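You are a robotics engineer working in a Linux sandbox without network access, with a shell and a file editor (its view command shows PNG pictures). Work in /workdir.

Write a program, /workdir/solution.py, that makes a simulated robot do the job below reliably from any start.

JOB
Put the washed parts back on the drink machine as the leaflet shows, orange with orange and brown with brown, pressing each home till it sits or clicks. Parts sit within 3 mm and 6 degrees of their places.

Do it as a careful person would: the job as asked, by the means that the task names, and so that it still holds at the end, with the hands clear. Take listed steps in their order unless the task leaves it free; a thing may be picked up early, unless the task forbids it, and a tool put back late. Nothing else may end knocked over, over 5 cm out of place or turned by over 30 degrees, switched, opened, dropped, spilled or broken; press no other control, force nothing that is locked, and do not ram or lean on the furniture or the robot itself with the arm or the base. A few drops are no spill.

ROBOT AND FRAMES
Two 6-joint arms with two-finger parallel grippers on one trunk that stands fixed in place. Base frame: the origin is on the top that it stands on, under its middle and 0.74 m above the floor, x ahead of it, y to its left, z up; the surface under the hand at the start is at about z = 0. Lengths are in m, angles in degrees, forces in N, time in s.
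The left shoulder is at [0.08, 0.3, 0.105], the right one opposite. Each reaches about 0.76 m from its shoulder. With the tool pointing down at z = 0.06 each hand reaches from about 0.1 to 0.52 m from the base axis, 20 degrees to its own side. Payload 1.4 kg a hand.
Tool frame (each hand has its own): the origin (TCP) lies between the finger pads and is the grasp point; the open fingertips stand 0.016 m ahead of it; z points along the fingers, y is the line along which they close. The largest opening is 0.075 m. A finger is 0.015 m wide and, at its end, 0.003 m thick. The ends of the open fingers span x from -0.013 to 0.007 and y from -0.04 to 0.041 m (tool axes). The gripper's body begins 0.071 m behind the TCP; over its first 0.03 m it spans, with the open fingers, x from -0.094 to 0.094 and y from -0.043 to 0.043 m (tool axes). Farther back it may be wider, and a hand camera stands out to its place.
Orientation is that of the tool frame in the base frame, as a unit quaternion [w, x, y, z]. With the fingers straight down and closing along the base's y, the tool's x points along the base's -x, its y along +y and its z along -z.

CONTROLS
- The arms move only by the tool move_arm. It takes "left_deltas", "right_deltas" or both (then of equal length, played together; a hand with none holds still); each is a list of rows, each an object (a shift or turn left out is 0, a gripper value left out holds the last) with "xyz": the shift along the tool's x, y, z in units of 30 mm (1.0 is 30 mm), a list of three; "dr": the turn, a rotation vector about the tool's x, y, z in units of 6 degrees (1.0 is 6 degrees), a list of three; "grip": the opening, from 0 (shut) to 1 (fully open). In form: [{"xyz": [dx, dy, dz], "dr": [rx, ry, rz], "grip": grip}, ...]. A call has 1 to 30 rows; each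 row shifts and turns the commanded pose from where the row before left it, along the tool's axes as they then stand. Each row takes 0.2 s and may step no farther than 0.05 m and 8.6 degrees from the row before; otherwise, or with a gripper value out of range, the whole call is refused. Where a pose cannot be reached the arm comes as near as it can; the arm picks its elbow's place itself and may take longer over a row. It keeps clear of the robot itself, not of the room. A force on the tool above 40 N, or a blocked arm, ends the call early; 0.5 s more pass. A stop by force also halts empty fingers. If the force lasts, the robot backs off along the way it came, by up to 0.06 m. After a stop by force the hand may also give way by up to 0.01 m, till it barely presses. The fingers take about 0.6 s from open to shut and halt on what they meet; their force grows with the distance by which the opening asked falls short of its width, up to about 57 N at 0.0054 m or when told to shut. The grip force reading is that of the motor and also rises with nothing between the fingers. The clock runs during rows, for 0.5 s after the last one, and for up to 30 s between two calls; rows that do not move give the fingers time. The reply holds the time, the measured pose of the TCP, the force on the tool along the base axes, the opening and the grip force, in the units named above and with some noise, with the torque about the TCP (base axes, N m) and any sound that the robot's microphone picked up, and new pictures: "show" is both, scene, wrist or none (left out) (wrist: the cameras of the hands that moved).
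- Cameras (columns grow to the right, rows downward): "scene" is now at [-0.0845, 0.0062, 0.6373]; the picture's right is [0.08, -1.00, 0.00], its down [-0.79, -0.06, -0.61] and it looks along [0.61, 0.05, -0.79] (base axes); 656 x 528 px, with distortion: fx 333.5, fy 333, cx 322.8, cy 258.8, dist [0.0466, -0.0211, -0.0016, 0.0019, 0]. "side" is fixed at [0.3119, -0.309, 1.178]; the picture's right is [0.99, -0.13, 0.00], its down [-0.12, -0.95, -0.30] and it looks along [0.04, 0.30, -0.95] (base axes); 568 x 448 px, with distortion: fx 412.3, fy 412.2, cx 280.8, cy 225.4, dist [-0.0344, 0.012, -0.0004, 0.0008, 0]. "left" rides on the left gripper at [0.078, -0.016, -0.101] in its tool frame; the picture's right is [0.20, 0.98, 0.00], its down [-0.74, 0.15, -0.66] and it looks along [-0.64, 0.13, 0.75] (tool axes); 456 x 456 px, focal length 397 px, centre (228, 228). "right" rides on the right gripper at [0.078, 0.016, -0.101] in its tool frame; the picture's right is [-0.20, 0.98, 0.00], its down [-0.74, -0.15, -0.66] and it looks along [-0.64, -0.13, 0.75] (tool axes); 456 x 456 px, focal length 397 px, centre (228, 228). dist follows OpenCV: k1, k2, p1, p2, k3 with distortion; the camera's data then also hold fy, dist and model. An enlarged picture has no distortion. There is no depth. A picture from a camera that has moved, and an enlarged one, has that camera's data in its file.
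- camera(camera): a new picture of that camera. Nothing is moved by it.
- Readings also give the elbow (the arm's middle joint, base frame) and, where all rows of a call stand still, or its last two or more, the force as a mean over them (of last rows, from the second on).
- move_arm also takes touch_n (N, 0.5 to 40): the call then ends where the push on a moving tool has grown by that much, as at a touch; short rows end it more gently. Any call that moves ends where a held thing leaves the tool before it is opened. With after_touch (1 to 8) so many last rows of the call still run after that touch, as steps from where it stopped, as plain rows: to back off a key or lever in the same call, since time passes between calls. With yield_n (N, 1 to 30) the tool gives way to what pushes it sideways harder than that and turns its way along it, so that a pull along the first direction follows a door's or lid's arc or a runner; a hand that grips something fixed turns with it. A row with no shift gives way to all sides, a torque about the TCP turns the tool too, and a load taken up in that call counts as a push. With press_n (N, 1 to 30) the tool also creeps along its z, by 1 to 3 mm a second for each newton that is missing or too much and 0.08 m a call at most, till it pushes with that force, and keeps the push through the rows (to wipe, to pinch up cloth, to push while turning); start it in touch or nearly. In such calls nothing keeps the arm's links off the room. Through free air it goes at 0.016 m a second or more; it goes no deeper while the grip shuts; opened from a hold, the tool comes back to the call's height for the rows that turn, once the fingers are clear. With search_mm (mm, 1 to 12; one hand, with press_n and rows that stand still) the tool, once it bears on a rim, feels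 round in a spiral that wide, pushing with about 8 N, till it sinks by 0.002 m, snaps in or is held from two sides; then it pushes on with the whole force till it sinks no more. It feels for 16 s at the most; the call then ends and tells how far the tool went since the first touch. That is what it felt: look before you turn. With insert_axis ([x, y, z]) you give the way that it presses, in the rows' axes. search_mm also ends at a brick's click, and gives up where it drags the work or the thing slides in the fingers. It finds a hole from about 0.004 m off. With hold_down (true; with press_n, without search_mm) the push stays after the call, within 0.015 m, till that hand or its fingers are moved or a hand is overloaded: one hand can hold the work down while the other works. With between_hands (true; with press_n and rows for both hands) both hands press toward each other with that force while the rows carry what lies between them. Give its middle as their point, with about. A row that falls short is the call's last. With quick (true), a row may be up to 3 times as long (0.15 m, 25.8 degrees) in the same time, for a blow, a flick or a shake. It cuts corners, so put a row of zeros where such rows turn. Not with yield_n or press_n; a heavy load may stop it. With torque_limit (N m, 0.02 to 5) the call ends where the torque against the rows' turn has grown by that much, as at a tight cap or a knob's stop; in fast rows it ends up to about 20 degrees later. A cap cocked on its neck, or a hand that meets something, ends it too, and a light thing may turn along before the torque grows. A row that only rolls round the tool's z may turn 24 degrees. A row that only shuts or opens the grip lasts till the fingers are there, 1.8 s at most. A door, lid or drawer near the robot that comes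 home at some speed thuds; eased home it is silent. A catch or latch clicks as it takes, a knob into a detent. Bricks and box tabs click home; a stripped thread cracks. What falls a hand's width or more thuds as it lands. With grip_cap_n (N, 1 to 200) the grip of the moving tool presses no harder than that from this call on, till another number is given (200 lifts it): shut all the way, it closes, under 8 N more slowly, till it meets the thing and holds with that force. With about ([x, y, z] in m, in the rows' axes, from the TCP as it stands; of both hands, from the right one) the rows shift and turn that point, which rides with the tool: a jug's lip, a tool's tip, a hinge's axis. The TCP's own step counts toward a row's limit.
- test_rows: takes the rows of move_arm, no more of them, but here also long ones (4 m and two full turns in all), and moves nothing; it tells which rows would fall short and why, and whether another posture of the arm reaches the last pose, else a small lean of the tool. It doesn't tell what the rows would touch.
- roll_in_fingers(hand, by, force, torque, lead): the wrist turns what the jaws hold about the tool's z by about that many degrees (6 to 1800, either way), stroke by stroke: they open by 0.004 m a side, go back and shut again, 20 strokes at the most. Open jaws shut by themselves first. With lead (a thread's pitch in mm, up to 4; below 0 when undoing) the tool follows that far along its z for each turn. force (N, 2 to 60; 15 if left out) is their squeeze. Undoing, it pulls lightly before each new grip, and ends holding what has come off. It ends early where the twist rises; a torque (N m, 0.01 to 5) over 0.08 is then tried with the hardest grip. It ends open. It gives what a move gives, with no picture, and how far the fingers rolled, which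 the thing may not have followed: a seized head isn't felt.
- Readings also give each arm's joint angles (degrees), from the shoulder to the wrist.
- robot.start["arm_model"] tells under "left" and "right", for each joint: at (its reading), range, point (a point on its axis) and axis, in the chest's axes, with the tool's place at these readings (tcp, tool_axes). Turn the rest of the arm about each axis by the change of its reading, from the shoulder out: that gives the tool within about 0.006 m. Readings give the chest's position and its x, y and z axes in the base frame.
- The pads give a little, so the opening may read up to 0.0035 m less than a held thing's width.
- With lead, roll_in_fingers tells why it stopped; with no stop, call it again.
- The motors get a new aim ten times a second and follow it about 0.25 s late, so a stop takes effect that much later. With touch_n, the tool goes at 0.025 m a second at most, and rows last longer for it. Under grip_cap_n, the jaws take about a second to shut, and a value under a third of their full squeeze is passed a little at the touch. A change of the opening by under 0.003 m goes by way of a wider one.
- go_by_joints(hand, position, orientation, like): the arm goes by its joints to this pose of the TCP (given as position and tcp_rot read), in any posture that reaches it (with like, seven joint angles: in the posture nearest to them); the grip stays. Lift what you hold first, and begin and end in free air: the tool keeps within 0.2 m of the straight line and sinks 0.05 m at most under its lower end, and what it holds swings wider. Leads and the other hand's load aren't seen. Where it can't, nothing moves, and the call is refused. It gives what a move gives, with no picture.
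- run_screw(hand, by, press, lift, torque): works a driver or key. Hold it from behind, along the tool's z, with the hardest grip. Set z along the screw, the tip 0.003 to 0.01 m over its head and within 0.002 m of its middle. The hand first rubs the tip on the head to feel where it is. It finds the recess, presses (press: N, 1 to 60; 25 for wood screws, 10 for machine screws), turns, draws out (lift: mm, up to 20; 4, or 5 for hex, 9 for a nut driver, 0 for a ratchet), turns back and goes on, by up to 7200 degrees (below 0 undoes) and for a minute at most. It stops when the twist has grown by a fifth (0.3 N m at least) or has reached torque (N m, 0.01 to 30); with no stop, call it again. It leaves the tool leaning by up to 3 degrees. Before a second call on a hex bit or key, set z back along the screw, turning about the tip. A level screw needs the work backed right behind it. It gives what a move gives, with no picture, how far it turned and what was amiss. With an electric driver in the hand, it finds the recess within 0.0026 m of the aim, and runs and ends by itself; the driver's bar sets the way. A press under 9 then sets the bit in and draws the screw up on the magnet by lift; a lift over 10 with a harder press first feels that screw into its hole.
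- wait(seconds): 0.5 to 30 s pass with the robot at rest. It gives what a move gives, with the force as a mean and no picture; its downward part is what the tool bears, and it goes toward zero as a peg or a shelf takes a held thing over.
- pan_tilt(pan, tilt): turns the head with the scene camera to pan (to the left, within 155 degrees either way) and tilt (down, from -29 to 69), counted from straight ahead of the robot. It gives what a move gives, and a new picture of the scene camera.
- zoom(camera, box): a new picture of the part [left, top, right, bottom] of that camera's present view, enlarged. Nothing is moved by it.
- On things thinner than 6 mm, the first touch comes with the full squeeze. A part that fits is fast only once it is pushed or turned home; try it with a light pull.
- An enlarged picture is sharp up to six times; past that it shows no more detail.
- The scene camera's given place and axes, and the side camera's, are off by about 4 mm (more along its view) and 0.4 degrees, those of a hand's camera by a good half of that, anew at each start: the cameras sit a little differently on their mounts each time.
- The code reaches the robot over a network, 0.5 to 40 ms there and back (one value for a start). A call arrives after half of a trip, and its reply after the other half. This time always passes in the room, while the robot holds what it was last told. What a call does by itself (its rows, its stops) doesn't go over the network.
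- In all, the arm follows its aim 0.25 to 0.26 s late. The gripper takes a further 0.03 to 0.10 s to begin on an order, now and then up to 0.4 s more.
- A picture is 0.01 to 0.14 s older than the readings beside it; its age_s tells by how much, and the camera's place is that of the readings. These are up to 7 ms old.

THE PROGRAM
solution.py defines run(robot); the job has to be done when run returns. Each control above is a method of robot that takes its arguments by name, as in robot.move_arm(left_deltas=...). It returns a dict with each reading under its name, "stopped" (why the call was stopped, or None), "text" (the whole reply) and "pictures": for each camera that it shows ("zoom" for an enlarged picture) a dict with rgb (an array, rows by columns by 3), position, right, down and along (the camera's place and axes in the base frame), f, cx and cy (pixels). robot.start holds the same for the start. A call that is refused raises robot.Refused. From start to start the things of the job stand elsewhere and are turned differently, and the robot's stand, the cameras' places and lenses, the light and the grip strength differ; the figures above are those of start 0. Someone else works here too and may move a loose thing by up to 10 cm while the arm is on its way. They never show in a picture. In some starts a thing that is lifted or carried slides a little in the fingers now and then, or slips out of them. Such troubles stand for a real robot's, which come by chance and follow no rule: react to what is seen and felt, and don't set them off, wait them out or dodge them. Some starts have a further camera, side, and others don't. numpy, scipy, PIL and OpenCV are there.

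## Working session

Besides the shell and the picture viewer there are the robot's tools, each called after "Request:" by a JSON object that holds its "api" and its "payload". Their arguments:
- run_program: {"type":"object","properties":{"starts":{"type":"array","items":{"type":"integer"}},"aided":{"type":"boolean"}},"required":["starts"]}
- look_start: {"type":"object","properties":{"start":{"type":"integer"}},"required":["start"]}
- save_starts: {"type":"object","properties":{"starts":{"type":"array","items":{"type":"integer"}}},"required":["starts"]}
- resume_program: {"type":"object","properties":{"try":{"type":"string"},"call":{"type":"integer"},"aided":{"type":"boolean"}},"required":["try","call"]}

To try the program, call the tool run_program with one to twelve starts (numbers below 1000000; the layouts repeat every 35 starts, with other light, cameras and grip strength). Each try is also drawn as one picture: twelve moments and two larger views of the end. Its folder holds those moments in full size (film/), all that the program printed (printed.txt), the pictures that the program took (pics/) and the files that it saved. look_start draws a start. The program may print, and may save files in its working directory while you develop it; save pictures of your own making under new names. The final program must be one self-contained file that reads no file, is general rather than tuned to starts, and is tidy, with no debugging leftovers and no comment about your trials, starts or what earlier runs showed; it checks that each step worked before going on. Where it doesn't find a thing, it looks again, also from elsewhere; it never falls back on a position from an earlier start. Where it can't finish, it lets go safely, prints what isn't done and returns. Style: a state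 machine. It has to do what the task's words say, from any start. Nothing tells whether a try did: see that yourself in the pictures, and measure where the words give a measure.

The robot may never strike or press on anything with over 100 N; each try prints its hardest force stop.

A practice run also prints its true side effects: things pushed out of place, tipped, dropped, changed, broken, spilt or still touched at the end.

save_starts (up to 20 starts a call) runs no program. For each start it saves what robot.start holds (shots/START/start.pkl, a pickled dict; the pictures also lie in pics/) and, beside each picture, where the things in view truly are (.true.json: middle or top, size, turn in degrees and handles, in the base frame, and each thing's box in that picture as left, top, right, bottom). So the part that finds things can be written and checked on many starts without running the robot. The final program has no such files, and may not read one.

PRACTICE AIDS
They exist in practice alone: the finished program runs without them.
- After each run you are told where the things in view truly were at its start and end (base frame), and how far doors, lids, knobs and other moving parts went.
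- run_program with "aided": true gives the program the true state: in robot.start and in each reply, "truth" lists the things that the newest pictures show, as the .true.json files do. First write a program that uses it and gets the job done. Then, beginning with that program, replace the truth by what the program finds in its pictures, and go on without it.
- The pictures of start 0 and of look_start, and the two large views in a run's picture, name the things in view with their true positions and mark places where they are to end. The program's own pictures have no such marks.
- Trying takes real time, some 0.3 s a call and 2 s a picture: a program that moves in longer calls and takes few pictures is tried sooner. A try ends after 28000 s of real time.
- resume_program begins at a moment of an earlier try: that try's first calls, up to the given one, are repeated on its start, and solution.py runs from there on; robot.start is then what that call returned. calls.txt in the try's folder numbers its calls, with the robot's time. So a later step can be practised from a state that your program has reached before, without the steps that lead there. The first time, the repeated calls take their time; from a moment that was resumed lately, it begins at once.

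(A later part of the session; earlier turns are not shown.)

```bash
cd /workdir; cat src/80_bench.py
```

```text
# --------------------------------------------------------------------------
# The bench: all that is known of where things are, and how it is found out
# --------------------------------------------------------------------------

def lying(xy, yaw):
    return spread(xy, xy, 0.05, 0.02, 0.02, yaw)


class Bench:
    def __init__(self, robot):
        self.robot = robot
        self.arms = {side: Arm(robot, side) for side in SIDES}
        self.machine = Body("machine", machine_shape(), shift(300))
        self.table = Body("table", table_shape(), None, self.machine)
        self.fixtures = [self.table, Body("others", keep_out_shape(), None, self.machine), Body("trunk", trunk_shape())]
        self.mats = {side: Body("mat", mat_shape(side)) for side in SIDES}
        self.parts = [Part(kind, side, self.mats[side]) for kind in KINDS for side in kind.sides]
        self.head, self.overview, self.views, self.seen = Frame(), None, [], []

    @property
    def things(self):
        return [self.machine, *self.mats.values(), *self.parts]

    @property
    def scene(self):
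        return [self.table, *self.things, *(body for arm in self.arms.values() for body in arm.bodies)]

    def standing(self, *but):
        """All but the arms and what they hold."""
        return [body for body in self.fixtures + self.things
                if body not in but and not any(body.rides_on(arm.hand) for arm in self.arms.values())]

    def obstacles(self, arm, *but):
        return self.standing(*but) + self.arms[-arm.side].bodies

    def pause(self):
        """Let the arms come to rest after a stop, and take in where they are."""
        reply = self.robot.wait(seconds=0.5)
        for arm in self.arms.values():
            arm.note(reply)
            arm.adrift = True

    def zoom(self, point, factor):
        return enlarged(self.robot, "scene", self.overview, point, factor)

    def survey(self):
        """Find the machine and the two mats with the head's camera."""
        picture = self.robot.pan_tilt(pan=0, tilt=52)["pictures"]["scene"]
        self.head.local = camera_pose(picture)
        self.overview = View(picture, self.head)
        scene = [self.table]
        for frame in (self.machine, *self.mats.values()):
            if frame is not self.machine:
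                frame.local = self.machine.local @ shift(110, 275 * (1 if frame is self.mats[LEFT] else -1))
            bodies = [body for body in self.things if body.rides_on(frame)]
            scene += bodies
            grid = lattice((130, 5), (160 if frame is self.machine else 80, 5), yaw=(12, 3))
            starts = sweep(edge_sets([self.overview], bodies, scene, 8), frame, grid, 1.3, 4)
            settle_on([self.overview], bodies, scene, {frame: (frame.local, lying(200, 20))}, starts)
        views = [self.zoom(frame.middle, 3) for frame in (self.machine, *self.mats.values())]
        priors = {frame: (frame.local, lying(10, 3)) for frame in (self.machine, *self.mats.values())}
        priors[self.head] = (self.head.local, spread(4, 4, 6, 0.4, 0.4, 0.4))
        for reaches in ((12, 8, 5), (5, 4, 3)):
            sets = edge_sets(views, self.things, self.scene, 10)
            refine(sets, priors, reaches)
        self.seen = sets

    def onlookers(self, watcher, subject):
        """Enlarged pictures of a part from the head and from the other hand, and the doubt about their places."""
        span = np.linalg.norm(subject.shape.high - subject.shape.low) + 80 * MM
        views = [enlarged(self.robot, camera, whole, subject.middle,
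                          np.linalg.norm(subject.middle - whole.world[:3, 3]) * whole.size[1] / whole.focal[1] / span)
                 for camera, whole in ((watcher.name, watcher.view), ("scene", self.overview))]
        priors = {watcher.hand: (watcher.hand.local, watcher.doubt() + spread(0.5, 0.5, 0.5, 0.1, 0.1, 0.1)),
                  self.head: (self.head.local, spread(0.5, 0.5, 0.5, 0.05, 0.05, 0.05))}
        marks = [body for body in self.standing(subject) if body.rides_on(self.machine)]
        sets = edge_sets(views, marks, self.scene, 8)
        grid = watcher.eye.local @ lattice(roll=(2, 0.1), pitch=(2, 0.1)) @ inverse(watcher.eye.local)
        assume(*sweep(sets, watcher.hand, grid, 2.5, 1))
        refine(sets, priors, (9, 6, 4))
        return views, priors

    def look(self, arm, subject=None, watcher=None):
        """Find the hand among the things that its camera shows, and with it the part that it is busy with."""
        views, hand = [arm.picture()], arm.hand
        held = subject is not None and subject.parent is hand
        marks = [body for body in self.things if not body.rides_on(hand)]
        doubt = 4 * arm.doubt() + spread(1, 1, 1, 0.3, 0.3, 0.3)
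        priors = {hand: (hand.local, doubt)}
        if held:
            slack = spread(2, 0.7, 2, 1, 2, 1) if watcher else spread(0.3, 0.7, 0.3, 1, 1, 1)
            priors[subject] = (subject.taken, seen_from(inverse(PAD) @ subject.local, slack))
        sigma = np.sqrt(np.diag(seen_from(arm.eye.local, doubt)))
        swing = min(1.5 * (sigma[3:5].max() + sigma[:2].max() / 0.2) / DEG, 13)
        grid = lattice(roll=(swing, 0.5), pitch=(swing, 0.5), yaw=(min(1.5 * sigma[5] / DEG, 6), 1.5))
        grid = arm.eye.local @ grid @ inverse(arm.eye.local)
        starts = sweep(edge_sets(views, marks, self.scene, 10), hand, grid, 2.5, 6 if swing > 6 else 2)
        _, left = settle_on(views, self.things, self.scene, priors, starts)
        if watcher:
            others, cameras = self.onlookers(watcher, subject)
            views += others
            if held:
                own = {frame: (frame.local, 9 * left[frame] + spread(1, 1, 1, 0.2, 0.2, 0.2)) for frame in priors}
                starts = [poses_of(priors), *(self.from_outside(others, subject, belief) for belief in (own, priors))]
                settle_on(views, self.things, self.scene, priors, starts, 10)
            priors.update(cameras)
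        priors.update({mat: (mat.local, lying(0.5, 0.2)) for mat in self.mats.values()})
        if subject is not None and not held:
            priors[subject] = (subject.local, subject.doubt)
        left = self.fit(views, priors)
        if subject is not None:
            doubtful = watcher or subject.placed or self.sight(subject) < min(0.55, subject.clear - 0.06)
            if doubtful and self.shifted(subject):
                subject.taken = subject.local
                priors[subject] = (subject.local, priors[subject][1] + spread(1, 1, 1, 1, 1, 1) * (not held))
                left = self.fit(views, priors)
            subject.clear = self.sight(subject) if held else 1.0
            if not held:
                subject.doubt = left[subject] + lying(0.2, 0.3)
            elif watcher:
                subject.taken = subject.local
        score = agreement([edges for edges in self.seen if edges.body in marks])
        if score > 0.3:
            arm.learn(left[hand])
        else:
            arm.reckon()
        return score

    def fit(self, views, priors):
        self.views, self.seen = views, edge_sets(views, self.things, self.scene, 4.5 + len(views) / 2)
        return refine(self.seen, priors, (7, 5, 3, 3))

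    def from_outside(self, views, part, priors):
        """The poses of a hand and its load that bring the load to where other cameras show it."""
        assume({frame: expected for frame, (expected, _) in priors.items()})
        starts = sweep(edge_sets(views, [part], self.scene, 10), part.parent, lattice(*[(18, 2)] * 3), 2, 2)
        settle_on(views, [part], self.scene, priors, starts, 10)
        return poses_of(priors)

    def seek(self, views, part, about, grid, doubt, count, scene):
        """Put a part where some views show it best, out of a grid of motions about a pose; tells how well."""
        about = inverse(part.world) @ about
        starts = sweep(edge_sets(views, [part], scene, 9), part, about @ grid @ inverse(about), 2.5, count)
        priors = {part: (part.local, seen_from(inverse(about), doubt))}
        return settle_on(views, [part], self.scene, priors, starts, 6)[0]

    def shifted(self, part):
        """Whether the last pictures show a part better a little way off; it is then put there."""
        before, score, step = part.local, self.sight(part), part.turn_step
        if any(part.parent is arm.hand for arm in self.arms.values()):
            about, doubt = part.parent.world @ PAD, spread(8, 0.7, 8, 2, 12, 2)
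            margin = 0.12 if len(self.views) == 1 else 0.04
            grid = lattice((12, 1.5), None, (12, 1.5), pitch=(21, 1.5))
        elif part.placed:
            about, doubt, margin, far = part.world, spread(*part.kind.slack), 0.06, 8 * part.kind.level
            grid = shift(-far, 0, 4) @ lattice((4 + far, 2), (4, 2), (6, 2), (3 * step, step), (3 * step, step))
        else:
            about, margin = pose(None, part.middle), 0.1
            doubt = seen_from(inverse(part.world) @ about, part.doubt) + lying(10, 8)
            grid = lattice((16, 2), (16, 2), yaw=(3 * step, step))
        better = self.seek(self.views, part, about, grid, doubt, 3, self.scene) > score + margin
        part.local = part.local if better else before
        return better

    def found(self, view, part, grid, doubt, count):
        """Seek a part on a level, and rate the find by its edges and its colours."""
        score = self.seek([view], part, pose(None, part.middle), grid, doubt, count, [self.table, part])
        twins = [other for other in self.parts if other.kind is part.kind and other is not part]
        if score < 0.3 or any(np.linalg.norm(twin.middle - part.middle) < 25 * MM for twin in twins):
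            return 0.0
        return score * min(0.4 + likeness(view, part, self.scene), 1)

    def search(self, part):
        """Whether the head's camera shows a part on the level where it lay, moved by up to a hand's length."""
        before, view = part.local, self.zoom(part.middle, 3)
        grid = lattice((114, 3), (114, 3), yaw=None if part.kind.turns == ROUND else (24, 6))
        found = self.found(view, part, grid, spread(200, 200, 2, 0.1, 0.1, 30), 8) > 0.4
        part.local, part.doubt = part.local if found else before, spread(4, 4, 2, 0.1, 0.1, 4)
        self.seen = edge_sets([view], [part], self.scene)
        return found

    def search_all(self, part, camera, whole):
        """Whether a camera shows a fallen part anywhere, whichever way up; nearer places are tried first."""
        before, eye, focal = part.local, whole.world[:3, 3], whole.focal[0]
        last = part.middle
        pace = 100 * MM * focal / eye[2]
        rays = whole.rays(np.array(list(product(*(np.arange(pace / 2, size, pace) for size in whole.size)))))
        spots = eye + rays * trace(self.standing(part), eye, rays)[0][:, None]
        spots = spots[(spots[:, 0] > -50 * MM) & (np.linalg.norm(spots[:, :2] * [1, 0.8], axis=1) < 0.75)]
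        best, grid = (0.0, part.local), lattice((69, 3), (69, 3), yaw=(15, 2 * part.turn_step))
        for spot in sorted(spots, key=lambda spot: np.linalg.norm((spot - last)[:2])):
            view = enlarged(self.robot, camera, whole, spot, 1.8 / MM * np.linalg.norm(spot - eye) / focal)
            for rest in part.kind.rests:
                foot = [*carry(rest, part.shape.middle)[:2], carry(rest, part.shape.points)[:, 2].min()]
                part.put(pose(None, spot - foot) @ rest)
                score = self.found(view, part, grid, spread(200, 200, 3, 6, 6, 30), 2)
                best = max(best, (score, part.local), key=lambda find: find[0])
            if best[0] > 0.5:
                break
        if best[0] < 0.35:
            part.local = before
            return False
        part.local, part.doubt = best[1], spread(4, 4, 4, 4, 4, 4)
        self.ground(part, unit(part.middle - eye))
        return True

    def ground(self, part, way):
        """Slide a part along a line of sight till it rests on something."""
        places = np.array([pose(None, way * far * MM) @ part.world for far in range(-20, 60)])
        touching = clearance(place_beads(places, outline_beads(part.shape)), self.standing(part)) < 0
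        if touching.any() and not touching[0]:
            part.put(places[touching.argmax()])

    def missing(self, parts):
        """Those of some parts that the last look should have shown and did not."""
        due = Counter()
        for edges in self.seen:
            due[edges.body] += (edges.local()[:, 2] > 0.12).sum()
        return [part for part in parts if due[part] > 40 and self.sight(part) < 0.22]

    def sight(self, part):
        """How well the last look agreed with where a part is thought to be."""
        return agreement([edges for edges in self.seen if edges.body is part])

    def find_fingers(self, arm):
        """Find how the hand's camera sits on its mount, from the fingers in its picture."""
        view = arm.picture()
        priors = {arm.eye: (arm.eye.local, spread(2, 2, 2, 0.3, 0.3, 0.3))}
        for reaches in ((9, 6, 4), (4, 3)):
            self.seen = edge_sets([view], arm.fingers, arm.fingers)
            refine(self.seen, priors, reaches)
        return agreement(self.seen)
```

```bash
cd /workdir; cat src/60_arm.py src/70_planning.py
```

```text
# --------------------------------------------------------------------------
# An arm: where it truly is, and how to bring it to a pose despite its friction
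# --------------------------------------------------------------------------

FRICTION = np.array([0.65, 0.6, 0.8, 0.9, 1.0, 0.7]) * DEG
STIFFNESS = np.array([80.0, 80.0, 80.0, 10.0, 10.0, 10.0])
ROCKING = np.repeat([sign * np.array(way) for way in ((1, 0), (0.8, 0.8), (0.8, -0.8), (0, 1)) for sign in (1, -1)], 2, 0)


class Trouble(Exception):
    """A step did not work."""


class Offsets:
    """How far the true joint angles lie from the readings: a Gaussian process fed by the hand's pictures."""

    MEMORY = 80
    FLAWS = np.sqrt([np.diag(spread(*[mm] * 3, *[degrees] * 3))
                     for mm, degrees in [(5.5, 0.55), *[(1, 0.3)] * 5, (2, 0.2)]])

    def __init__(self, chain):
        self.chain = chain
        self.places, self.values, self.noises = np.zeros((0, 6)), np.zeros((0, 6)), np.zeros((0, 6, 6))
        self.solve()

    def causes(self, q):
        """The offsets that come of a typical flaw in each link, each joint's zero and each joint's play."""
        frames = self.chain.links(q)
        screws = self.chain.screws(frames)
        links = [np.broadcast_to(self.chain.base, frames[0].shape), *frames[:5], frames[6]]
        flaws = np.concatenate([adjoint(link) * size for link, size in zip(links, self.FLAWS)], -1)
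        weight = carry_each(frames[5], np.array([[0, 0, 0.07]]))[..., 0, :, None]
        sinking = -(screws[..., :3, :] + np.cross(screws[..., 3:, :], weight, axis=-2))[..., 2:, :]
        zeros = np.broadcast_to(np.eye(6) * DEG, screws.shape)
        return np.concatenate([np.linalg.solve(screws, flaws), 1.2 * zeros, np.tanh(sinking / 0.008) * zeros], -1)

    def kernel(self, q, ages):
        """What is left beyond those causes is alike for postures that are near in place and time."""
        far = ((q[..., None, :] - self.places) ** 2).sum(-1) / DEG ** 2 / 2
        apart = abs(ages - np.arange(len(self.places), 0, -1))
        return (0.05 * np.exp(-far / 50 ** 2) + 0.015 * np.exp(-far / 12 ** 2 - apart / 5)) * DEG ** 2

    def learn(self, q, value, noise):
        self.places, self.values, self.noises = (
            np.concatenate([old, [new]])[-self.MEMORY:]
            for old, new in ((self.places, q), (self.values, value), (self.noises, noise)))
        self.solve()

    def solve(self):
        causes = self.causes(self.places)
        self.known = causes.reshape(-1, causes.shape[-1])
        among = self.kernel(self.places, np.arange(len(self.places), 0, -1)[:, None])
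        among = self.known @ self.known.T + np.kron(among, np.eye(6)) + block_diag(np.zeros((0, 0)), *self.noises)
        self.inverse = np.linalg.inv(among)
        self.weights = self.inverse @ self.values.ravel()

    def at(self, q):
        offsets = self.causes(q) @ (self.weights @ self.known) + self.kernel(q, 1) @ self.weights.reshape(-1, 6)
        return np.clip(offsets, -12 * DEG, 12 * DEG)

    def doubt(self, q):
        causes = self.causes(q)
        tie = causes @ self.known.T + np.kron(self.kernel(q, 0), np.eye(6))
        return causes @ causes.T + 0.065 * DEG ** 2 * np.eye(6) - tie @ self.inverse @ tie.T


class Arm:
    def __init__(self, robot, side):
        self.robot, self.side, self.name = robot, side, NAMES[side]
        self.chain = Chain(robot.start, self.name, side)
        self.offsets = Offsets(self.chain)
        self.hand = Body("hand", None)
        self.eye = Frame(None, self.hand)
        self.fingers = [Body("finger", finger_shape(s), parent=self.hand) for s in SIDES]
        self.limbs = {link: Body("arm", Shape(post(45, spheres[[0, -1], 2] / MM + [-40, 40], (spheres[-1, 0] / MM, 0, 0))))
                      for link, spheres in LINK_BEADS.items()}
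        self.held, self.span, self.shut = None, 0.0, False
        self.view, self.trim, self.clicked = None, np.zeros(6), False
        self.note(robot.start)
        self.command, self.adrift = self.chain.tool(self.read), True
        self.eye.local = inverse(self.command) @ camera_pose(robot.start["pictures"][self.name])
        self.hand.shape = hand_shape(self.eye.local)

    @property
    def bodies(self):
        return [self.hand, *self.fingers, *self.limbs.values()]

    def ghost(self, q, opening):
        """The arm's bodies as they would stand at other angles."""
        frames = self.chain.links(q)
        return [Body("hand", self.hand.shape, frames[-1]),
                *(Body("finger", finger.shape, frames[-1] @ shift(y=s * opening / 2)) for s, finger in zip(SIDES, self.fingers)),
                *(Body("arm", limb.shape, frames[link]) for link, limb in self.limbs.items())]

    def note(self, reply):
        """Take in new readings; the position is read more finely than the angles."""
        self.reply = reply
        q = np.array(reply[self.name + "_joint angles"])[JOINTS] * DEG
        rest = carry(inverse(self.chain.tool(q)), reply[self.name + "_position"])
        self.read = q + np.linalg.pinv(self.chain.jacobian(q)[:3]) @ rest
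        self.width = reply[self.name + "_width"] / MM
        for s, finger in zip(SIDES, self.fingers):
            finger.local = shift(y=s * self.width / 2)
        self.reckon()

    def reckon(self):
        self.q = self.read + self.offsets.at(self.read)
        frames = self.chain.links(self.q)
        self.hand.local = frames[-1]
        for link, limb in self.limbs.items():
            limb.local = frames[link]

    def doubt(self):
        jacobian = self.chain.jacobian(self.q)
        return jacobian @ self.offsets.doubt(self.read) @ jacobian.T

    def learn(self, covariance):
        """The hand has been put where a picture shows it."""
        back = np.linalg.inv(self.chain.jacobian(self.q))
        noise = back @ (3 * covariance + spread(0.15, 0.15, 0.15, 0.05, 0.05, 0.05)) @ back.T
        self.offsets.learn(self.read, self.chain.joints(self.hand.local) - self.read, noise)
        self.reckon()

    def reading(self, q):
        """What the joints read when they truly stand at q."""
        return q - self.offsets.at(q - self.offsets.at(q))

    def line(self, goal, start=None):
        """True joint angles along the straight way of the hand to a pose."""
        start = self.hand.world if start is None else start
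        return self.chain.joints(np.array([blend(start, goal, share) for share in np.linspace(0, 1, 9)]))

    def paced(self, path, pace):
        """Readings along a path of true angles, a row apart, each led by the friction that it meets."""
        if np.isnan(path).any():
            raise Trouble("the pose is out of reach")
        fine = np.vstack([np.linspace(a, b, int(abs(b - a).max() / DEG) + 2)[1:] for a, b in zip(path, path[1:])])
        fine = self.reading(np.vstack([path[:1], fine]))
        tools = self.chain.tool(fine)
        steps = np.array([difference(a, b) for a, b in zip(tools, tools[1:])])
        cost = np.maximum(np.linalg.norm(steps[:, :3], axis=1) / MM, np.linalg.norm(steps[:, 3:], axis=1) / DEG * 5)
        spent = np.r_[0, np.cumsum(cost + 1e-9)]
        marks = np.linspace(0, spent[-1], int(spent[-1] / pace) + 2)
        rows = np.array([np.interp(marks, spent, joint) for joint in fine.T]).T
        ahead = rows[np.minimum(np.arange(1, len(rows)) + 1, len(rows) - 1)] - rows[np.maximum(np.arange(len(rows) - 1) - 2, 0)]
        return list(rows[1:] + FRICTION * np.tanh(ahead / (0.2 * DEG)))

    def send(self, readings, opening=None):
        """Command a row for each set of readings."""
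        if self.adrift:
            self.anchor()
        rows, commands, readings = [], [self.command], np.array(readings)
        if self.held is not None:
            weight, middle = -self.held.kind.weight * DOWN, carry(self.held.local, self.held.shape.middle)
            readings = readings + [self.yielding(q, weight, middle) for q in readings]
        for tool in self.chain.tool(np.clip(readings, *self.chain.limits + [[1.5 * DEG], [-1.5 * DEG]])):
            step = difference(commands[-1], tool)
            count = int(max(np.linalg.norm(step[:3]) / (48 * MM), np.linalg.norm(step[3:]) / (8.4 * DEG))) + 1
            for left in range(count, 0, -1):
                step = difference(commands[-1], tool) / left
                commands.append(commands[-1] @ motion(step))
                rows.append({"xyz": (step[:3] / (30 * MM)).tolist(), "dr": (step[3:] / (6 * DEG)).tolist()})
        if opening is not None:
            rows[0]["grip"], self.shut = opening / WIDEST, opening == 0
        for first in range(0, len(rows), 30):
            self.command = commands[min(first + 30, len(rows))]
            self.call(rows[first:first + 30])

    def call(self, rows):
        reply = self.robot.move_arm(**{self.name + "_deltas": rows})
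        self.note(reply)
        self.clicked |= any(sound in str(reply.get("heard")) for sound in ("snap", "click"))
        if reply["stopped"] or "out of reach" in reply["text"]:
            self.command = self.chain.tool(self.read)
            raise Trouble(reply["stopped"] or "the pose is out of reach")
        if self.held is not None and not self.holding():
            raise Trouble("it slipped out of the fingers")

    def holding(self):
        """Whether the fingers stand as wide as what they are meant to hold."""
        return self.width > 0.6 and abs(self.width - self.span) < 4

    def anchor(self):
        """Rows add to a command that a stop leaves uncertain; a move by joints, where granted, sets it outright."""
        tool = self.chain.tool(self.read)
        x, y, z, w = Rotation.from_matrix(tool[:3, :3]).as_quat().tolist()
        with suppress(self.robot.Refused):
            self.note(self.robot.go_by_joints(hand=self.name, position=tool[:3, 3].tolist(), orientation=[w, x, y, z],
                                              like=self.reply[self.name + "_joint angles"]))
            self.command, self.adrift = tool, False

    def travel(self, path, pace=30, opening=None):
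        self.trim = self.trim * np.exp(-np.linalg.norm(path[-1] - self.q) / 0.5)
        rows = self.paced(path, pace)
        self.send(np.array([*rows, rows[-1], rows[-1], self.reading(path[-1])]) + self.trim, opening)
        if opening is not None and abs(self.width - opening) > 4:
            raise Trouble("the fingers have met something")

    def glide(self, goal, pace=12):
        self.travel(self.line(goal), pace)

    def approach(self, goal, way, points, within=0.8):
        """Come to a pose along a way, over and over, till points of the hand lie on their lines within so many mm."""
        q, back = self.reading(self.chain.joints(np.array([goal, pose(None, -6 * MM * way) @ goal])))
        side = np.where(q >= back, 1, -1)
        lead, back = 1.2 * FRICTION * side, back - 0.4 * DEG * side
        for gain in (0.9, 0.7, 0.5, 0.5):
            self.send(np.array([*[back - lead] * 3, (back + q) / 2 + lead, *[q + lead] * 3, q]) + self.trim)
            self.trim = np.clip(self.trim + gain * (q - self.read), -1.5 * DEG, 1.5 * DEG)
            miss = (carry(self.hand.world, points) - carry(goal, points)) / MM
            if np.linalg.norm(np.cross(miss, way), axis=1).max() < within and abs(miss @ way).max() < 3 * within:
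                return

    def yielding(self, q, force, point):
        """How far the command has to lead the joints for a force (N, world axes) at a point of the hand."""
        force = self.chain.tool(q)[:3, :3].T @ force
        return self.chain.jacobian(q).T @ np.r_[force, np.cross(point, force)] / STIFFNESS

    def feel(self, goals):
        """Go slowly through some poses that lie just past a touch."""
        rows = []
        for start, goal in zip([self.hand.world, *goals], goals):
            rows += self.paced(self.line(goal, start), 3)
            rows += rows[-1:]
        self.send(np.array(rows) + self.trim)

    def push(self, goal, way, point, force, pace=4, wiggle=0):
        """Go straight to a pose, bear on it with a force along a way, perhaps rocking across it, and ease off."""
        path = self.line(goal)
        rows, q = self.paced(path, pace), self.reading(path[-1])
        across = wiggle * ROCKING @ [np.cross(way, [0, 1, 0]), [0, 1, 0]] if wiggle else []
        forces = [*np.outer((0.2, 0.4, 0.6, 0.8, 1), force * way), *(force * way + lead for lead in across),
                  *np.outer((1, 1, 0.5), force * way)]
        self.send(np.array([*rows, *(q + self.yielding(q, lead, point) for lead in forces), q]) + self.trim)
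        self.send([self.read + self.trim] * 2)

    def grip(self, opening):
        self.shut = opening == 0
        self.call([{"grip": opening / WIDEST}, {}])

    def picture(self):
        self.view = View(self.robot.camera(camera=self.name)["pictures"][self.name], self.eye)
        return self.view


# --------------------------------------------------------------------------
# Planning: postures and ways that keep clear of things
# --------------------------------------------------------------------------

LEVERS = np.array([0.4, 0.4, 0.35, 0.25, 0.2, 0.12])
MARGINS = ((24, 0.15), (18, 0.1), (13, 0.05), (9, 0.02), (7, 0.0))


def outline_beads(shape, count=60):
    """Points that outline a shape, as spheres of no size."""
    points = np.vstack([shape.points, *(piece.core() for piece in shape.turned)])
    chosen, far = [], np.full(len(points), FAR)
    for _ in range(count):
        chosen.append(points[far.argmax()])
        far = np.minimum(far, np.linalg.norm(points - chosen[-1], axis=1))
    return np.c_[chosen, np.zeros(count)]


class Room:
    """The gaps between an arm, with its fingers so far open and perhaps a load, and some bodies."""

    def __init__(self, arm, bodies, opening, load=None):
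        self.arm, self.bodies = arm, bodies
        self.hand = hand_beads(arm.eye.local, opening * MM)
        self.bulk = self.hand[self.hand[:, 3] > 10 * MM]
        if load is not None:
            spheres = place_beads(load.local, outline_beads(load.shape))
            self.hand, self.bulk = np.vstack([self.hand, spheres]), np.vstack([self.bulk, spheres])

    def leeway(self, q):
        """Degrees left before the arm refuses a posture, for a joint's sake or the camera's, at the shoulder."""
        read = q - self.arm.offsets.at(q)
        frames = self.arm.chain.links(read)
        apart = np.linalg.norm((frames[-1] @ self.arm.eye.local - frames[1])[..., :3, 3], axis=-1) / MM
        return np.fmin(self.arm.chain.leeway(read), (apart - 80) / 2.5)

    def gaps(self, q):
        frames = self.arm.chain.links(q)
        spheres = [place_beads(frames[-1], self.hand)] + [place_beads(frames[i], LINK_BEADS[i]) for i in (2, 3)]
        own = carry_each(np.linalg.inv(frames[1]) @ frames[-1], self.bulk[:, :3])
        own[..., 2] -= np.clip(own[..., 2], 0, UPPER_ARM * MM)
        own = (np.linalg.norm(own, axis=-1) - self.bulk[:, 3] - 45 * MM).min(-1)
        return np.minimum(clearance(np.concatenate(spheres, -2), self.bodies), own)

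    def strain(self, poses, give=0):
        """How near each pose of the hand comes to a joint's end or to touching; infinite where it gets there."""
        q = self.arm.chain.joints(poses)
        leeway, strain = self.leeway(q) + give / 3, np.full(q.shape[:-1], np.inf)
        able = leeway > 2
        if able.any():
            gaps = self.gaps(q[able]) / MM + give
            strain[able] = np.where(gaps > 1, 6 / (leeway[able] - 1) + 4 / np.maximum(gaps - 0.5, 0.5), np.inf)
        return strain

    def route(self, goal):
        """A path of joint angles to a posture, clear by a margin that shrinks toward tight ends."""
        if self.leeway(goal) < -1:
            raise Trouble("the pose is out of reach")
        chain, ends = self.arm.chain, np.array([self.arm.q, goal])
        slack, leeway = self.gaps(ends) - 1.5 * MM, min(self.leeway(ends).min() - 1, 4)

        def fits(q):
            near = np.linalg.norm((q[:, None] - ends) * LEVERS, axis=-1)
            wanted = np.minimum((slack + growth * near).min(1), margin * MM)
            return (self.gaps(q) > wanted) & (self.leeway(q) > leeway)

        def passable(a, b):
            return fits(np.linspace(a, b, int(np.linalg.norm((a - b) * LEVERS) / (9 * MM)) + 3)[1:-1]).all()

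        random, nodes = np.random.default_rng(0), np.zeros((0, 6))
        exits = [shift(*np.multiply(way, far)) @ tool for tool in chain.tool(ends) for far in (20, 45, 80, 130, 190)
                 for way in ((0, 0, 1), (-0.5, 0, 0.9), (-1, 0, 0.2), (0, 0.7, 0.7), (0, -0.7, 0.7))]
        for margin, growth in MARGINS:
            if passable(*ends):
                return ends
            fresh = chain.joints(np.vstack([exits, scattered(chain, ends, 700, random)]))
            fresh = fresh[self.leeway(fresh) > leeway]
            nodes = np.vstack([ends, np.unique(np.vstack([nodes[2:], fresh[fits(fresh)][:220]]), axis=0)])
            path = shortest(nodes, passable)
            if path is not None:
                return path
        raise Trouble("no free way was found")


def way_out(arm, hand, width, bodies):
    """Joint angles along a straight way from a pose of the hand to where its fingers are free to open and shut."""
    steps = np.array(list(product((0, 15, 30, 45, 60), (0, 20, 40, 65), (0, 20), (0, 8))))
    lines = np.array([arm.line(shift(-back, 0, up) @ hand @ shift(z=-out) @ spin(y=-pitch), hand)
                      for up, out, back, pitch in steps])
    now, wide, *narrow = (Room(arm, bodies, opening) for opening in (width, WIDEST, 50, 25, 0))
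    able = now.leeway(lines).min(1) > min(now.leeway(lines[0, 0]) - 0.5, 2)
    if not able.any():
        raise Trouble("the pose is out of reach")
    lines, steps = lines[able], steps[able]
    along = now.gaps(lines[:, [1, 2, 4, 6]]).min(1) / MM
    clear = np.min([wide.gaps(lines[:, -1]) + 5 * MM, *(room.gaps(lines[:, -1]) for room in narrow)], 0) / MM
    merit = 4 * np.minimum(along, 4) + np.minimum(clear, 16) - np.linalg.norm(steps * [1, 1.3, 1.3, 2], axis=1) / 15
    return lines[merit.argmax()]


def scattered(chain, ends, count, random):
    """Poses of the hand between two postures, moved some way and mostly up."""
    share = np.clip(random.uniform(-0.3, 1.3, (count, 1)), 0, 1)
    reach = random.uniform(0.015, 0.15, (count, 1))
    steps = (random.normal(size=(count, 6)) * [0.7, 0.7, 0.7, 1.5, 2, 2] + [-0.3, 0, 0.7, 0, -1, 0]) * reach
    tools = chain.tool(ends[0] + share * (ends[1] - ends[0]))
    tools[:, :3, :3] = Rotation.from_rotvec(steps[:, 3:]).as_matrix() @ tools[:, :3, :3]
    tools[:, :3, 3] += steps[:, :3]
    return tools


def shortest(nodes, passable):
    """A way from the first posture to the second by short steps between the others, with corners cut; or None."""
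    lengths = np.linalg.norm((nodes[:, None] - nodes) * LEVERS, axis=-1)
    near = lengths.argsort(1).argsort(1) <= np.where(np.arange(len(nodes)) < 2, 25, 10)[:, None]
    lengths, free = np.where(near | near.T, lengths + 5 * lengths ** 2, 0), set()
    for _ in range(200):
        before = dijkstra(lengths, True, 1, return_predecessors=True)[1]
        if before[0] < 0:
            return None
        way = [0]
        while way[-1] != 1:
            way.append(before[way[-1]])
        for i, j in set(zip(way, way[1:])) - free:
            if passable(nodes[i], nodes[j]):
                free.add((i, j))
            else:
                lengths[i, j] = lengths[j, i] = 0
        if free >= set(zip(way, way[1:])):
            path, kept = nodes[way], [0]
            while kept[-1] < len(path) - 1:
                later = range(len(path) - 1, kept[-1] + 1, -1)
                kept.append(next((i for i in later if passable(path[kept[-1]], path[i])), kept[-1] + 1))
            return path[kept]
    return None
```

```bash
cd /workdir; cat src/40_vision.py src/10_geometry.py
```

```text
# --------------------------------------------------------------------------
# Vision: fitting the edges of the shapes to those in the pictures
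# --------------------------------------------------------------------------

def camera_pose(picture):
    axes = np.array([picture["right"], picture["down"], picture["along"]], float).T
    return pose(Rotation.from_matrix(axes).as_matrix(), picture["position"])


class View(Frame):
    """A picture freed of distortion, taken by a camera that rides on a frame."""

    def __init__(self, picture, parent):
        super().__init__(None, parent)
        self.focal = np.array([picture["f"], picture.get("fy", picture["f"])], float)
        self.centre = np.array([picture["cx"], picture["cy"]], float)
        self.rgb = np.asarray(picture["rgb"], np.float32)
        self.size = np.array(self.rgb.shape[1::-1])
        if "dist" in picture:
            lens = np.diag([*self.focal, 1.0])
            lens[:2, 2] = self.centre
            maps = cv2.initUndistortRectifyMap(lens, np.asarray(picture["dist"], float), None, lens,
                                               tuple(map(int, self.size)), cv2.CV_32FC1)
            self.rgb = cv2.remap(self.rgb, *maps, cv2.INTER_LINEAR, borderMode=cv2.BORDER_REPLICATE)
        self.slopes = {}

    def pixels(self, local):
        return local[..., :2] / np.maximum(local[..., 2:], 1e-3) * self.focal + self.centre - 0.5

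    def project(self, points):
        return self.pixels(carry(inverse(self.world), points))

    def rays(self, pixels):
        flat = (pixels + 0.5 - self.centre) / self.focal
        return unit(np.c_[flat, np.ones(len(flat))]) @ self.world[:3, :3].T

    def shows(self, pixels, border=3):
        return ((pixels >= border) & (pixels <= self.size - 1 - border)).all(-1)

    def within(self, bodies):
        """Those of some bodies that may be in the picture."""
        local = carry_each(inverse(self.world) @ np.array([body.world for body in bodies]),
                           np.array([body.shape.bounds for body in bodies]))
        scaled = local[..., :2] * self.focal + local[..., 2:] * self.centre
        beyond = np.dstack([scaled < 0, scaled > local[..., 2:] * self.size]).all(1).any(1)
        return [body for body, out in zip(bodies, beyond) if not out]

    def slope(self, blur):
        """Colour gradients across and down the picture, relative to the brightness there."""
        if blur not in self.slopes:
            smooth = cv2.GaussianBlur(self.rgb, (0, 0), blur)
            level = cv2.GaussianBlur(self.rgb.mean(2), (0, 0), 2 * blur + 3)[..., None] + 25
            parts = [cv2.Sobel(smooth, cv2.CV_32F, dx, 1 - dx) for dx in (1, 0)]
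            self.slopes[blur] = np.dstack(parts) * np.float32(np.hypot(blur, 1.0) * 2.5 / 8) / level
        return self.slopes[blur]


def enlarged(robot, camera, whole, point, factor):
    """A sharper picture of the surroundings of a point, out of a camera's whole view."""
    half = whole.size / np.clip(factor, 1.01, 6) / 2
    middle = np.clip(whole.project(point), half, whole.size - half)
    reply = robot.zoom(camera=camera, box=[float(v) for v in (*middle - half, *middle + half)])
    return View(reply["pictures"]["zoom"], whole.parent)


class Edges:
    """Points on the edges of a body that a view should show, and the colour step at each."""

    def __init__(self, view, body, scene, gap=5.0):
        self.view, self.body = view, body
        to_view = inverse(view.world) @ body.world
        points, ways = body.shape.edges(inverse(to_view)[:3, 3])
        local = carry(to_view, points)
        pixels = view.pixels(local)
        step = view.pixels(carry(to_view, points + ways * EDGE_STEP)) - pixels
        length = np.minimum(np.linalg.norm(step, axis=1), gap)
        due = np.diff(np.floor(np.cumsum(length) / gap), prepend=0) > 0
        index = np.flatnonzero(due & view.shows(pixels) & (local[:, 2] > 0.03))
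        across = unit(step[index])[:, ::-1] * [1, -1]
        eye = view.world[:3, 3]
        sides = np.vstack([pixels[index] + across * offset for offset in (0, -0.9, 0.9)])
        depth, normal, colour = (a.reshape(3, len(index), *a.shape[1:])
                                 for a in trace(scene, eye, view.rays(sides)))
        distance = np.linalg.norm(local[index], axis=1)
        clear = (depth[0] > distance - 0.7 * MM) & (depth[1:].min(0) > distance - 6 * MM)
        real = ((abs(depth[1] - depth[2]) > 3 * MM) | ((normal[1] * normal[2]).sum(1) < 0.85)
                | (colour[1] != colour[2]).any(1))
        tone = colour * (0.62 + 0.38 * np.clip(normal[..., 2:], -0.3, 1))
        rise = (tone[2] - tone[1]) / ((tone[2] + tone[1]).mean(1, keepdims=True) / 2 + 25)
        known = (colour[1:, :, 0] >= 0).all(0)
        signed = known & (np.linalg.norm(rise, axis=1) > 0.3)
        keep = clear & real
        self.index = index[keep]
        self.points, self.across, self.signed = points[self.index], across[keep], signed[keep]
        tint = unit(np.where(signed[:, None], rise, 1.0))[keep]
        along = self.across[:, ::-1] * [-1, 1]
        self.probes = np.stack([(way[:, :, None] * tint[:, None]).reshape(-1, 6)
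                                for way in (self.across, along)], -1).astype(np.float32)
        self.metres = distance[keep] / view.focal[0]

    def __len__(self):
        return len(self.points)

    def local(self):
        return carry(inverse(self.view.world) @ self.body.world, self.points)

    def contrast(self, slopes):
        """How well gradients (points by trials by 6) agree with the expected edges."""
        both = slopes @ self.probes
        rise = both[..., 0]
        rise = np.maximum(rise, -rise * np.where(self.signed, 0.2, 1.0).astype(np.float32)[:, None])
        return np.maximum(rise - 0.7 * abs(both[..., 1]), 0)

    def match(self, reach):
        """The likeliest edge within reach of each point: its pixel and its strength."""
        blur = 1.0 if reach < 6 else 1.6
        offsets = np.arange(-np.ceil(reach) - 1, np.ceil(reach) + 1.1, 0.5 if reach < 6 else 1.0)
        pixels = self.view.pixels(self.local())
        grid = (pixels[:, None] + offsets[:, None] * self.across[:, None]).astype(np.float32)
        rise = self.contrast(cv2.remap(self.view.slope(blur), grid, None, cv2.INTER_LINEAR))
        before, middle, after = rise[:, :-2], rise[:, 1:-1], rise[:, 2:]
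        merit = strength(middle) * ((middle >= before) & (middle > after))
        best = (merit * np.exp(-(offsets[1:-1] / reach) ** 2 * 1.5)).argmax(1)
        rows = np.arange(len(self))
        before, middle, after = before[rows, best], middle[rows, best], after[rows, best]
        fine = np.clip((before - after) / (2 * np.minimum(before + after - 2 * middle, -1e-6)), -0.5, 0.5)
        offset = offsets[1:-1][best] + fine * (offsets[1] - offsets[0])
        return pixels + offset[:, None] * self.across, merit[rows, best]

    def misses(self, targets):
        return ((targets - self.view.pixels(self.local())) * self.across).sum(1)

    def jacobian(self, frame):
        """How each point moves across its edge as a frame moves along its own axes."""
        sign = self.body.rides_on(frame) - self.view.rides_on(frame)
        if not sign:
            return np.zeros((len(self), 6))
        local = self.local()
        scaled = self.across * self.view.focal / local[:, 2:]
        push = np.c_[scaled, -(scaled * local[:, :2]).sum(1) / local[:, 2]]
        to_frame = inverse(frame.world) @ self.view.world
        push = push @ to_frame[:3, :3].T
        return sign * np.c_[push, np.cross(carry(to_frame, local), push)]

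    def agreement(self):
        """Per point, from 0 to 1: is there an edge just where it is expected?"""
        targets, merit = self.match(2.5)
        return merit * np.exp(-0.5 * (self.misses(targets) / np.hypot(0.9, 0.4 * MM / self.metres)) ** 2)


def strength(rise):
    return rise * rise / (rise * rise + 0.01)


def edge_sets(views, bodies, scene, gap=5.0):
    sets = []
    for view in views:
        shown = view.within(scene)
        sets += [Edges(view, body, shown, gap) for body in bodies if body in shown]
    return [edges for edges in sets if len(edges) > 2]


def agreement(sets):
    """The share of expected edges that are there; a few points count for less."""
    return float(sum(edges.agreement().sum() for edges in sets) / (sum(map(len, sets)) + 8))


def refine(sets, priors, reaches):
    """Move the frames in priors {frame: (expected pose, covariance)} till the edges lie on the pictures' own.

    Returns the covariance that remains for each frame."""
    frames = list(priors)
    stiffness = np.linalg.inv(block_diag(*(priors[frame][1] for frame in frames)))
    for reach in reaches:
        matches = [edges.match(reach) for edges in sets]
        for _ in range(2):
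            normal = stiffness.copy()
            pull = stiffness @ np.concatenate([difference(frame.local, priors[frame][0]) for frame in frames])
            for edges, (targets, merit) in zip(sets, matches):
                miss = edges.misses(targets)
                noise = np.hypot(0.6, 0.25 * MM / edges.metres)
                weight = merit / (1 + (miss / np.maximum(noise, reach / 3)) ** 2) ** 2 / noise ** 2 / 3
                jacobian = np.hstack([edges.jacobian(frame) for frame in frames])
                normal += jacobian.T @ (jacobian * weight[:, None])
                pull += jacobian.T @ (weight * miss)
            for frame, step in zip(frames, np.linalg.solve(normal, pull).reshape(-1, 6)):
                frame.local = frame.local @ motion(step)
    left = np.linalg.inv(normal)
    return {frame: left[6 * i:6 * i + 6, 6 * i:6 * i + 6] for i, frame in enumerate(frames)}


def lattice(x=None, y=None, z=None, roll=None, pitch=None, yaw=None):
    """All motions on a grid: a (limit, step) for each shift (mm) and turn (degrees) that varies."""
    axes = [np.arange(-int(r[0] / r[1]), int(r[0] / r[1]) + 1) * r[1] if r else [0.0]
            for r in (x, y, z, roll, pitch, yaw)]
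    twists = np.stack(np.meshgrid(*axes, indexing="ij"), -1)
    moves = np.tile(np.eye(4), (*twists.shape[:-1], 1, 1))
    turned = Rotation.from_rotvec(twists[..., 3:].reshape(-1, 3) * DEG).as_matrix()
    moves[..., :3, :3] = turned.reshape(*twists.shape[:-1], 3, 3)
    moves[..., :3, 3] = twists[..., :3] * MM
    return moves


def sweep(sets, frame, grid, blur, count):
    """The best few poses of a frame, out of a grid of motions, that meet more edges than their neighbours."""
    trials = grid.reshape(-1, 4, 4)
    total = np.zeros(len(trials))
    for edges in sets:
        view = edges.view
        if edges.body.rides_on(frame) == view.rides_on(frame):
            continue
        moves = trials if edges.body.rides_on(frame) else np.linalg.inv(trials)
        moves = (inverse(view.world) @ frame.world @ moves @ inverse(frame.world) @ edges.body.world)
        points = np.c_[edges.points, np.ones(len(edges))].astype(np.float32)
        slopes = view.slope(blur).reshape(-1, 6)
        for first in range(0, len(trials), 1000):
            some = moves[first:first + 1000, :3].astype(np.float32)
            pixels = view.pixels((points @ some.reshape(-1, 4).T).reshape(len(edges), -1, 3))
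            cells = np.clip(pixels + 0.5, 0, view.size - 1).astype(np.int32)
            merit = strength(edges.contrast(slopes[cells[..., 1] * view.size[0] + cells[..., 0]]) / 2)
            total[first:first + 1000] += np.where(view.shows(pixels, 0), merit, 0.15).sum(0)
    peaks = np.flatnonzero(total == maximum_filter(total.reshape(grid.shape[:-2]), 3).ravel())
    return [{frame: frame.local @ trials[peak]} for peak in peaks[np.argsort(-total[peaks])[:count]]]


def poses_of(frames):
    return {frame: frame.local for frame in frames}


def assume(poses):
    for frame, local in poses.items():
        frame.local = local


def settle_on(views, bodies, scene, priors, starts, gap=7.0):
    """Refine from each of some starts {frame: pose}, and keep the outcome that agrees best.

    Returns how well it agrees, and the covariances that remain."""
    before, outcomes = poses_of(priors), []
    for start in starts:
        assume({**before, **start})
        sets = edge_sets(views, bodies, scene, gap)
        left = refine(sets, priors, (9, 7, 5, 3))
        outcomes.append((agreement(sets), left, poses_of(priors)))
    score, left, best = max(outcomes, key=lambda outcome: outcome[0])
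    assume(best)
    return score, left


def likeness(view, body, scene):
    """How much of a body's outline is filled with its own colours, in the light that its surroundings show."""
    corners = view.project(carry(body.world, body.shape.bounds))
    pixels = np.array(list(product(*np.linspace(corners.min(0) - 8, corners.max(0) + 8, 36).T)))
    pixels = pixels[view.shows(pixels)]
    (depth, _, colour), alone = (trace(bodies, view.world[:3, 3], view.rays(pixels)) for bodies in (scene, [body]))
    known = colour[:, 0] >= 0
    own, around = known & (alone[0] == depth), known & (alone[0] > depth)
    if own.sum() < 8 or around.sum() < 8:
        return 0.0
    column, row = pixels.round().astype(int).T
    cast = np.log((view.rgb[row, column] + 15) / (colour + 15))
    cast = cast[own] - np.median(cast[around], axis=0)
    return float(np.mean((np.ptp(cast, axis=1) < 0.4) & (abs(cast.mean(1) + 0.15) < 0.75)))
from collections import Counter
from contextlib import suppress
from dataclasses import dataclass, replace
from itertools import product

import cv2
import numpy as np
from scipy.linalg import block_diag
from scipy.ndimage import maximum_filter
from scipy.sparse.csgraph import dijkstra
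from scipy.spatial import ConvexHull
from scipy.spatial.transform import Rotation

MM = 0.001
DEG = np.pi / 180


# --------------------------------------------------------------------------
# Rigid motions
# --------------------------------------------------------------------------

def turn(vector):
    """Rotation matrix of a rotation vector."""
    return cv2.Rodrigues(np.asarray(vector, float).reshape(3, 1))[0]


def turn_vector(matrix):
    return Rotation.from_matrix(matrix).as_rotvec()


def pose(matrix=None, position=(0, 0, 0)):
    result = np.eye(4)
    if matrix is not None:
        result[:3, :3] = matrix
    result[:3, 3] = position
    return result


def shift(x=0.0, y=0.0, z=0.0):
    """A translation, given in mm."""
    return pose(None, np.array([x, y, z]) * MM)


def spin(x=0.0, y=0.0, z=0.0):
    """A rotation, given as a vector in degrees."""
    return pose(turn(np.array([x, y, z]) * DEG))


def tilt(point, x=0.0, y=0.0):
    """A rotation about a point, given in mm."""
    return shift(*point) @ spin(x, y) @ inverse(shift(*point))


def hand_at(x, y, z, yaw=0.0, pitch=0.0):
    """A pose of the hand, with the fingers pointing down and by the pitch forward."""
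    return shift(x, y, z) @ spin(z=yaw) @ spin(y=180 - pitch)


def inverse(frame):
    return pose(frame[:3, :3].T, -frame[:3, :3].T @ frame[:3, 3])


def carry(frame, points):
    return np.asarray(points) @ frame[:3, :3].T + frame[:3, 3]


def carry_each(frames, points):
    return points @ np.swapaxes(frames[..., :3, :3], -1, -2) + frames[..., None, :3, 3]


def motion(twist):
    return pose(turn(twist[3:]), twist[:3])


def difference(a, b):
    """The shift and turn that take pose a to pose b, in a's axes."""
    between = inverse(a) @ b
    return np.r_[between[:3, 3], turn_vector(between[:3, :3])]


def blend(a, b, share):
    return a @ motion(difference(a, b) * share)


def heading(frame):
    return np.arctan2(frame[1, 0], frame[0, 0]) / DEG


def lean(frame):
    return np.arccos(np.clip(frame[2, 2], -1, 1)) / DEG


def unit(vectors):
    return vectors / np.maximum(np.linalg.norm(vectors, axis=-1, keepdims=True), 1e-12)


def spread(x, y, z, roll, pitch, yaw):
    """The covariance of a pose, from its standard deviations in mm and degrees."""
    return np.diag(np.array([x * MM, y * MM, z * MM, roll * DEG, pitch * DEG, yaw * DEG]) ** 2)


def adjoint(frames):
    """Takes a small motion in a frame's own axes to the same motion in its parent's."""
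    result = np.zeros((*frames.shape[:-2], 6, 6))
    result[..., :3, :3] = result[..., 3:, 3:] = frames[..., :3, :3]
    result[..., :3, 3:] = np.cross(frames[..., :3, 3:], frames[..., :3, :3], axis=-2)
    return result


def seen_from(frame, covariance):
    """The covariance of a pose, for another pose that is fixed to it."""
    back = adjoint(inverse(frame))
    return back @ covariance @ back.T


class Frame:
    """A pose relative to a parent frame."""

    def __init__(self, local=None, parent=None):
        self.local = np.eye(4) if local is None else local
        self.parent = parent

    @property
    def world(self):
        return self.local if self.parent is None else self.parent.world @ self.local

    def put(self, world):
        self.local = world if self.parent is None else inverse(self.parent.world) @ world

    def attach(self, parent):
        world = self.world
        self.parent = parent
        self.put(world)

    def rides_on(self, other):
        return self is other or (self.parent is not None and self.parent.rides_on(other))
```

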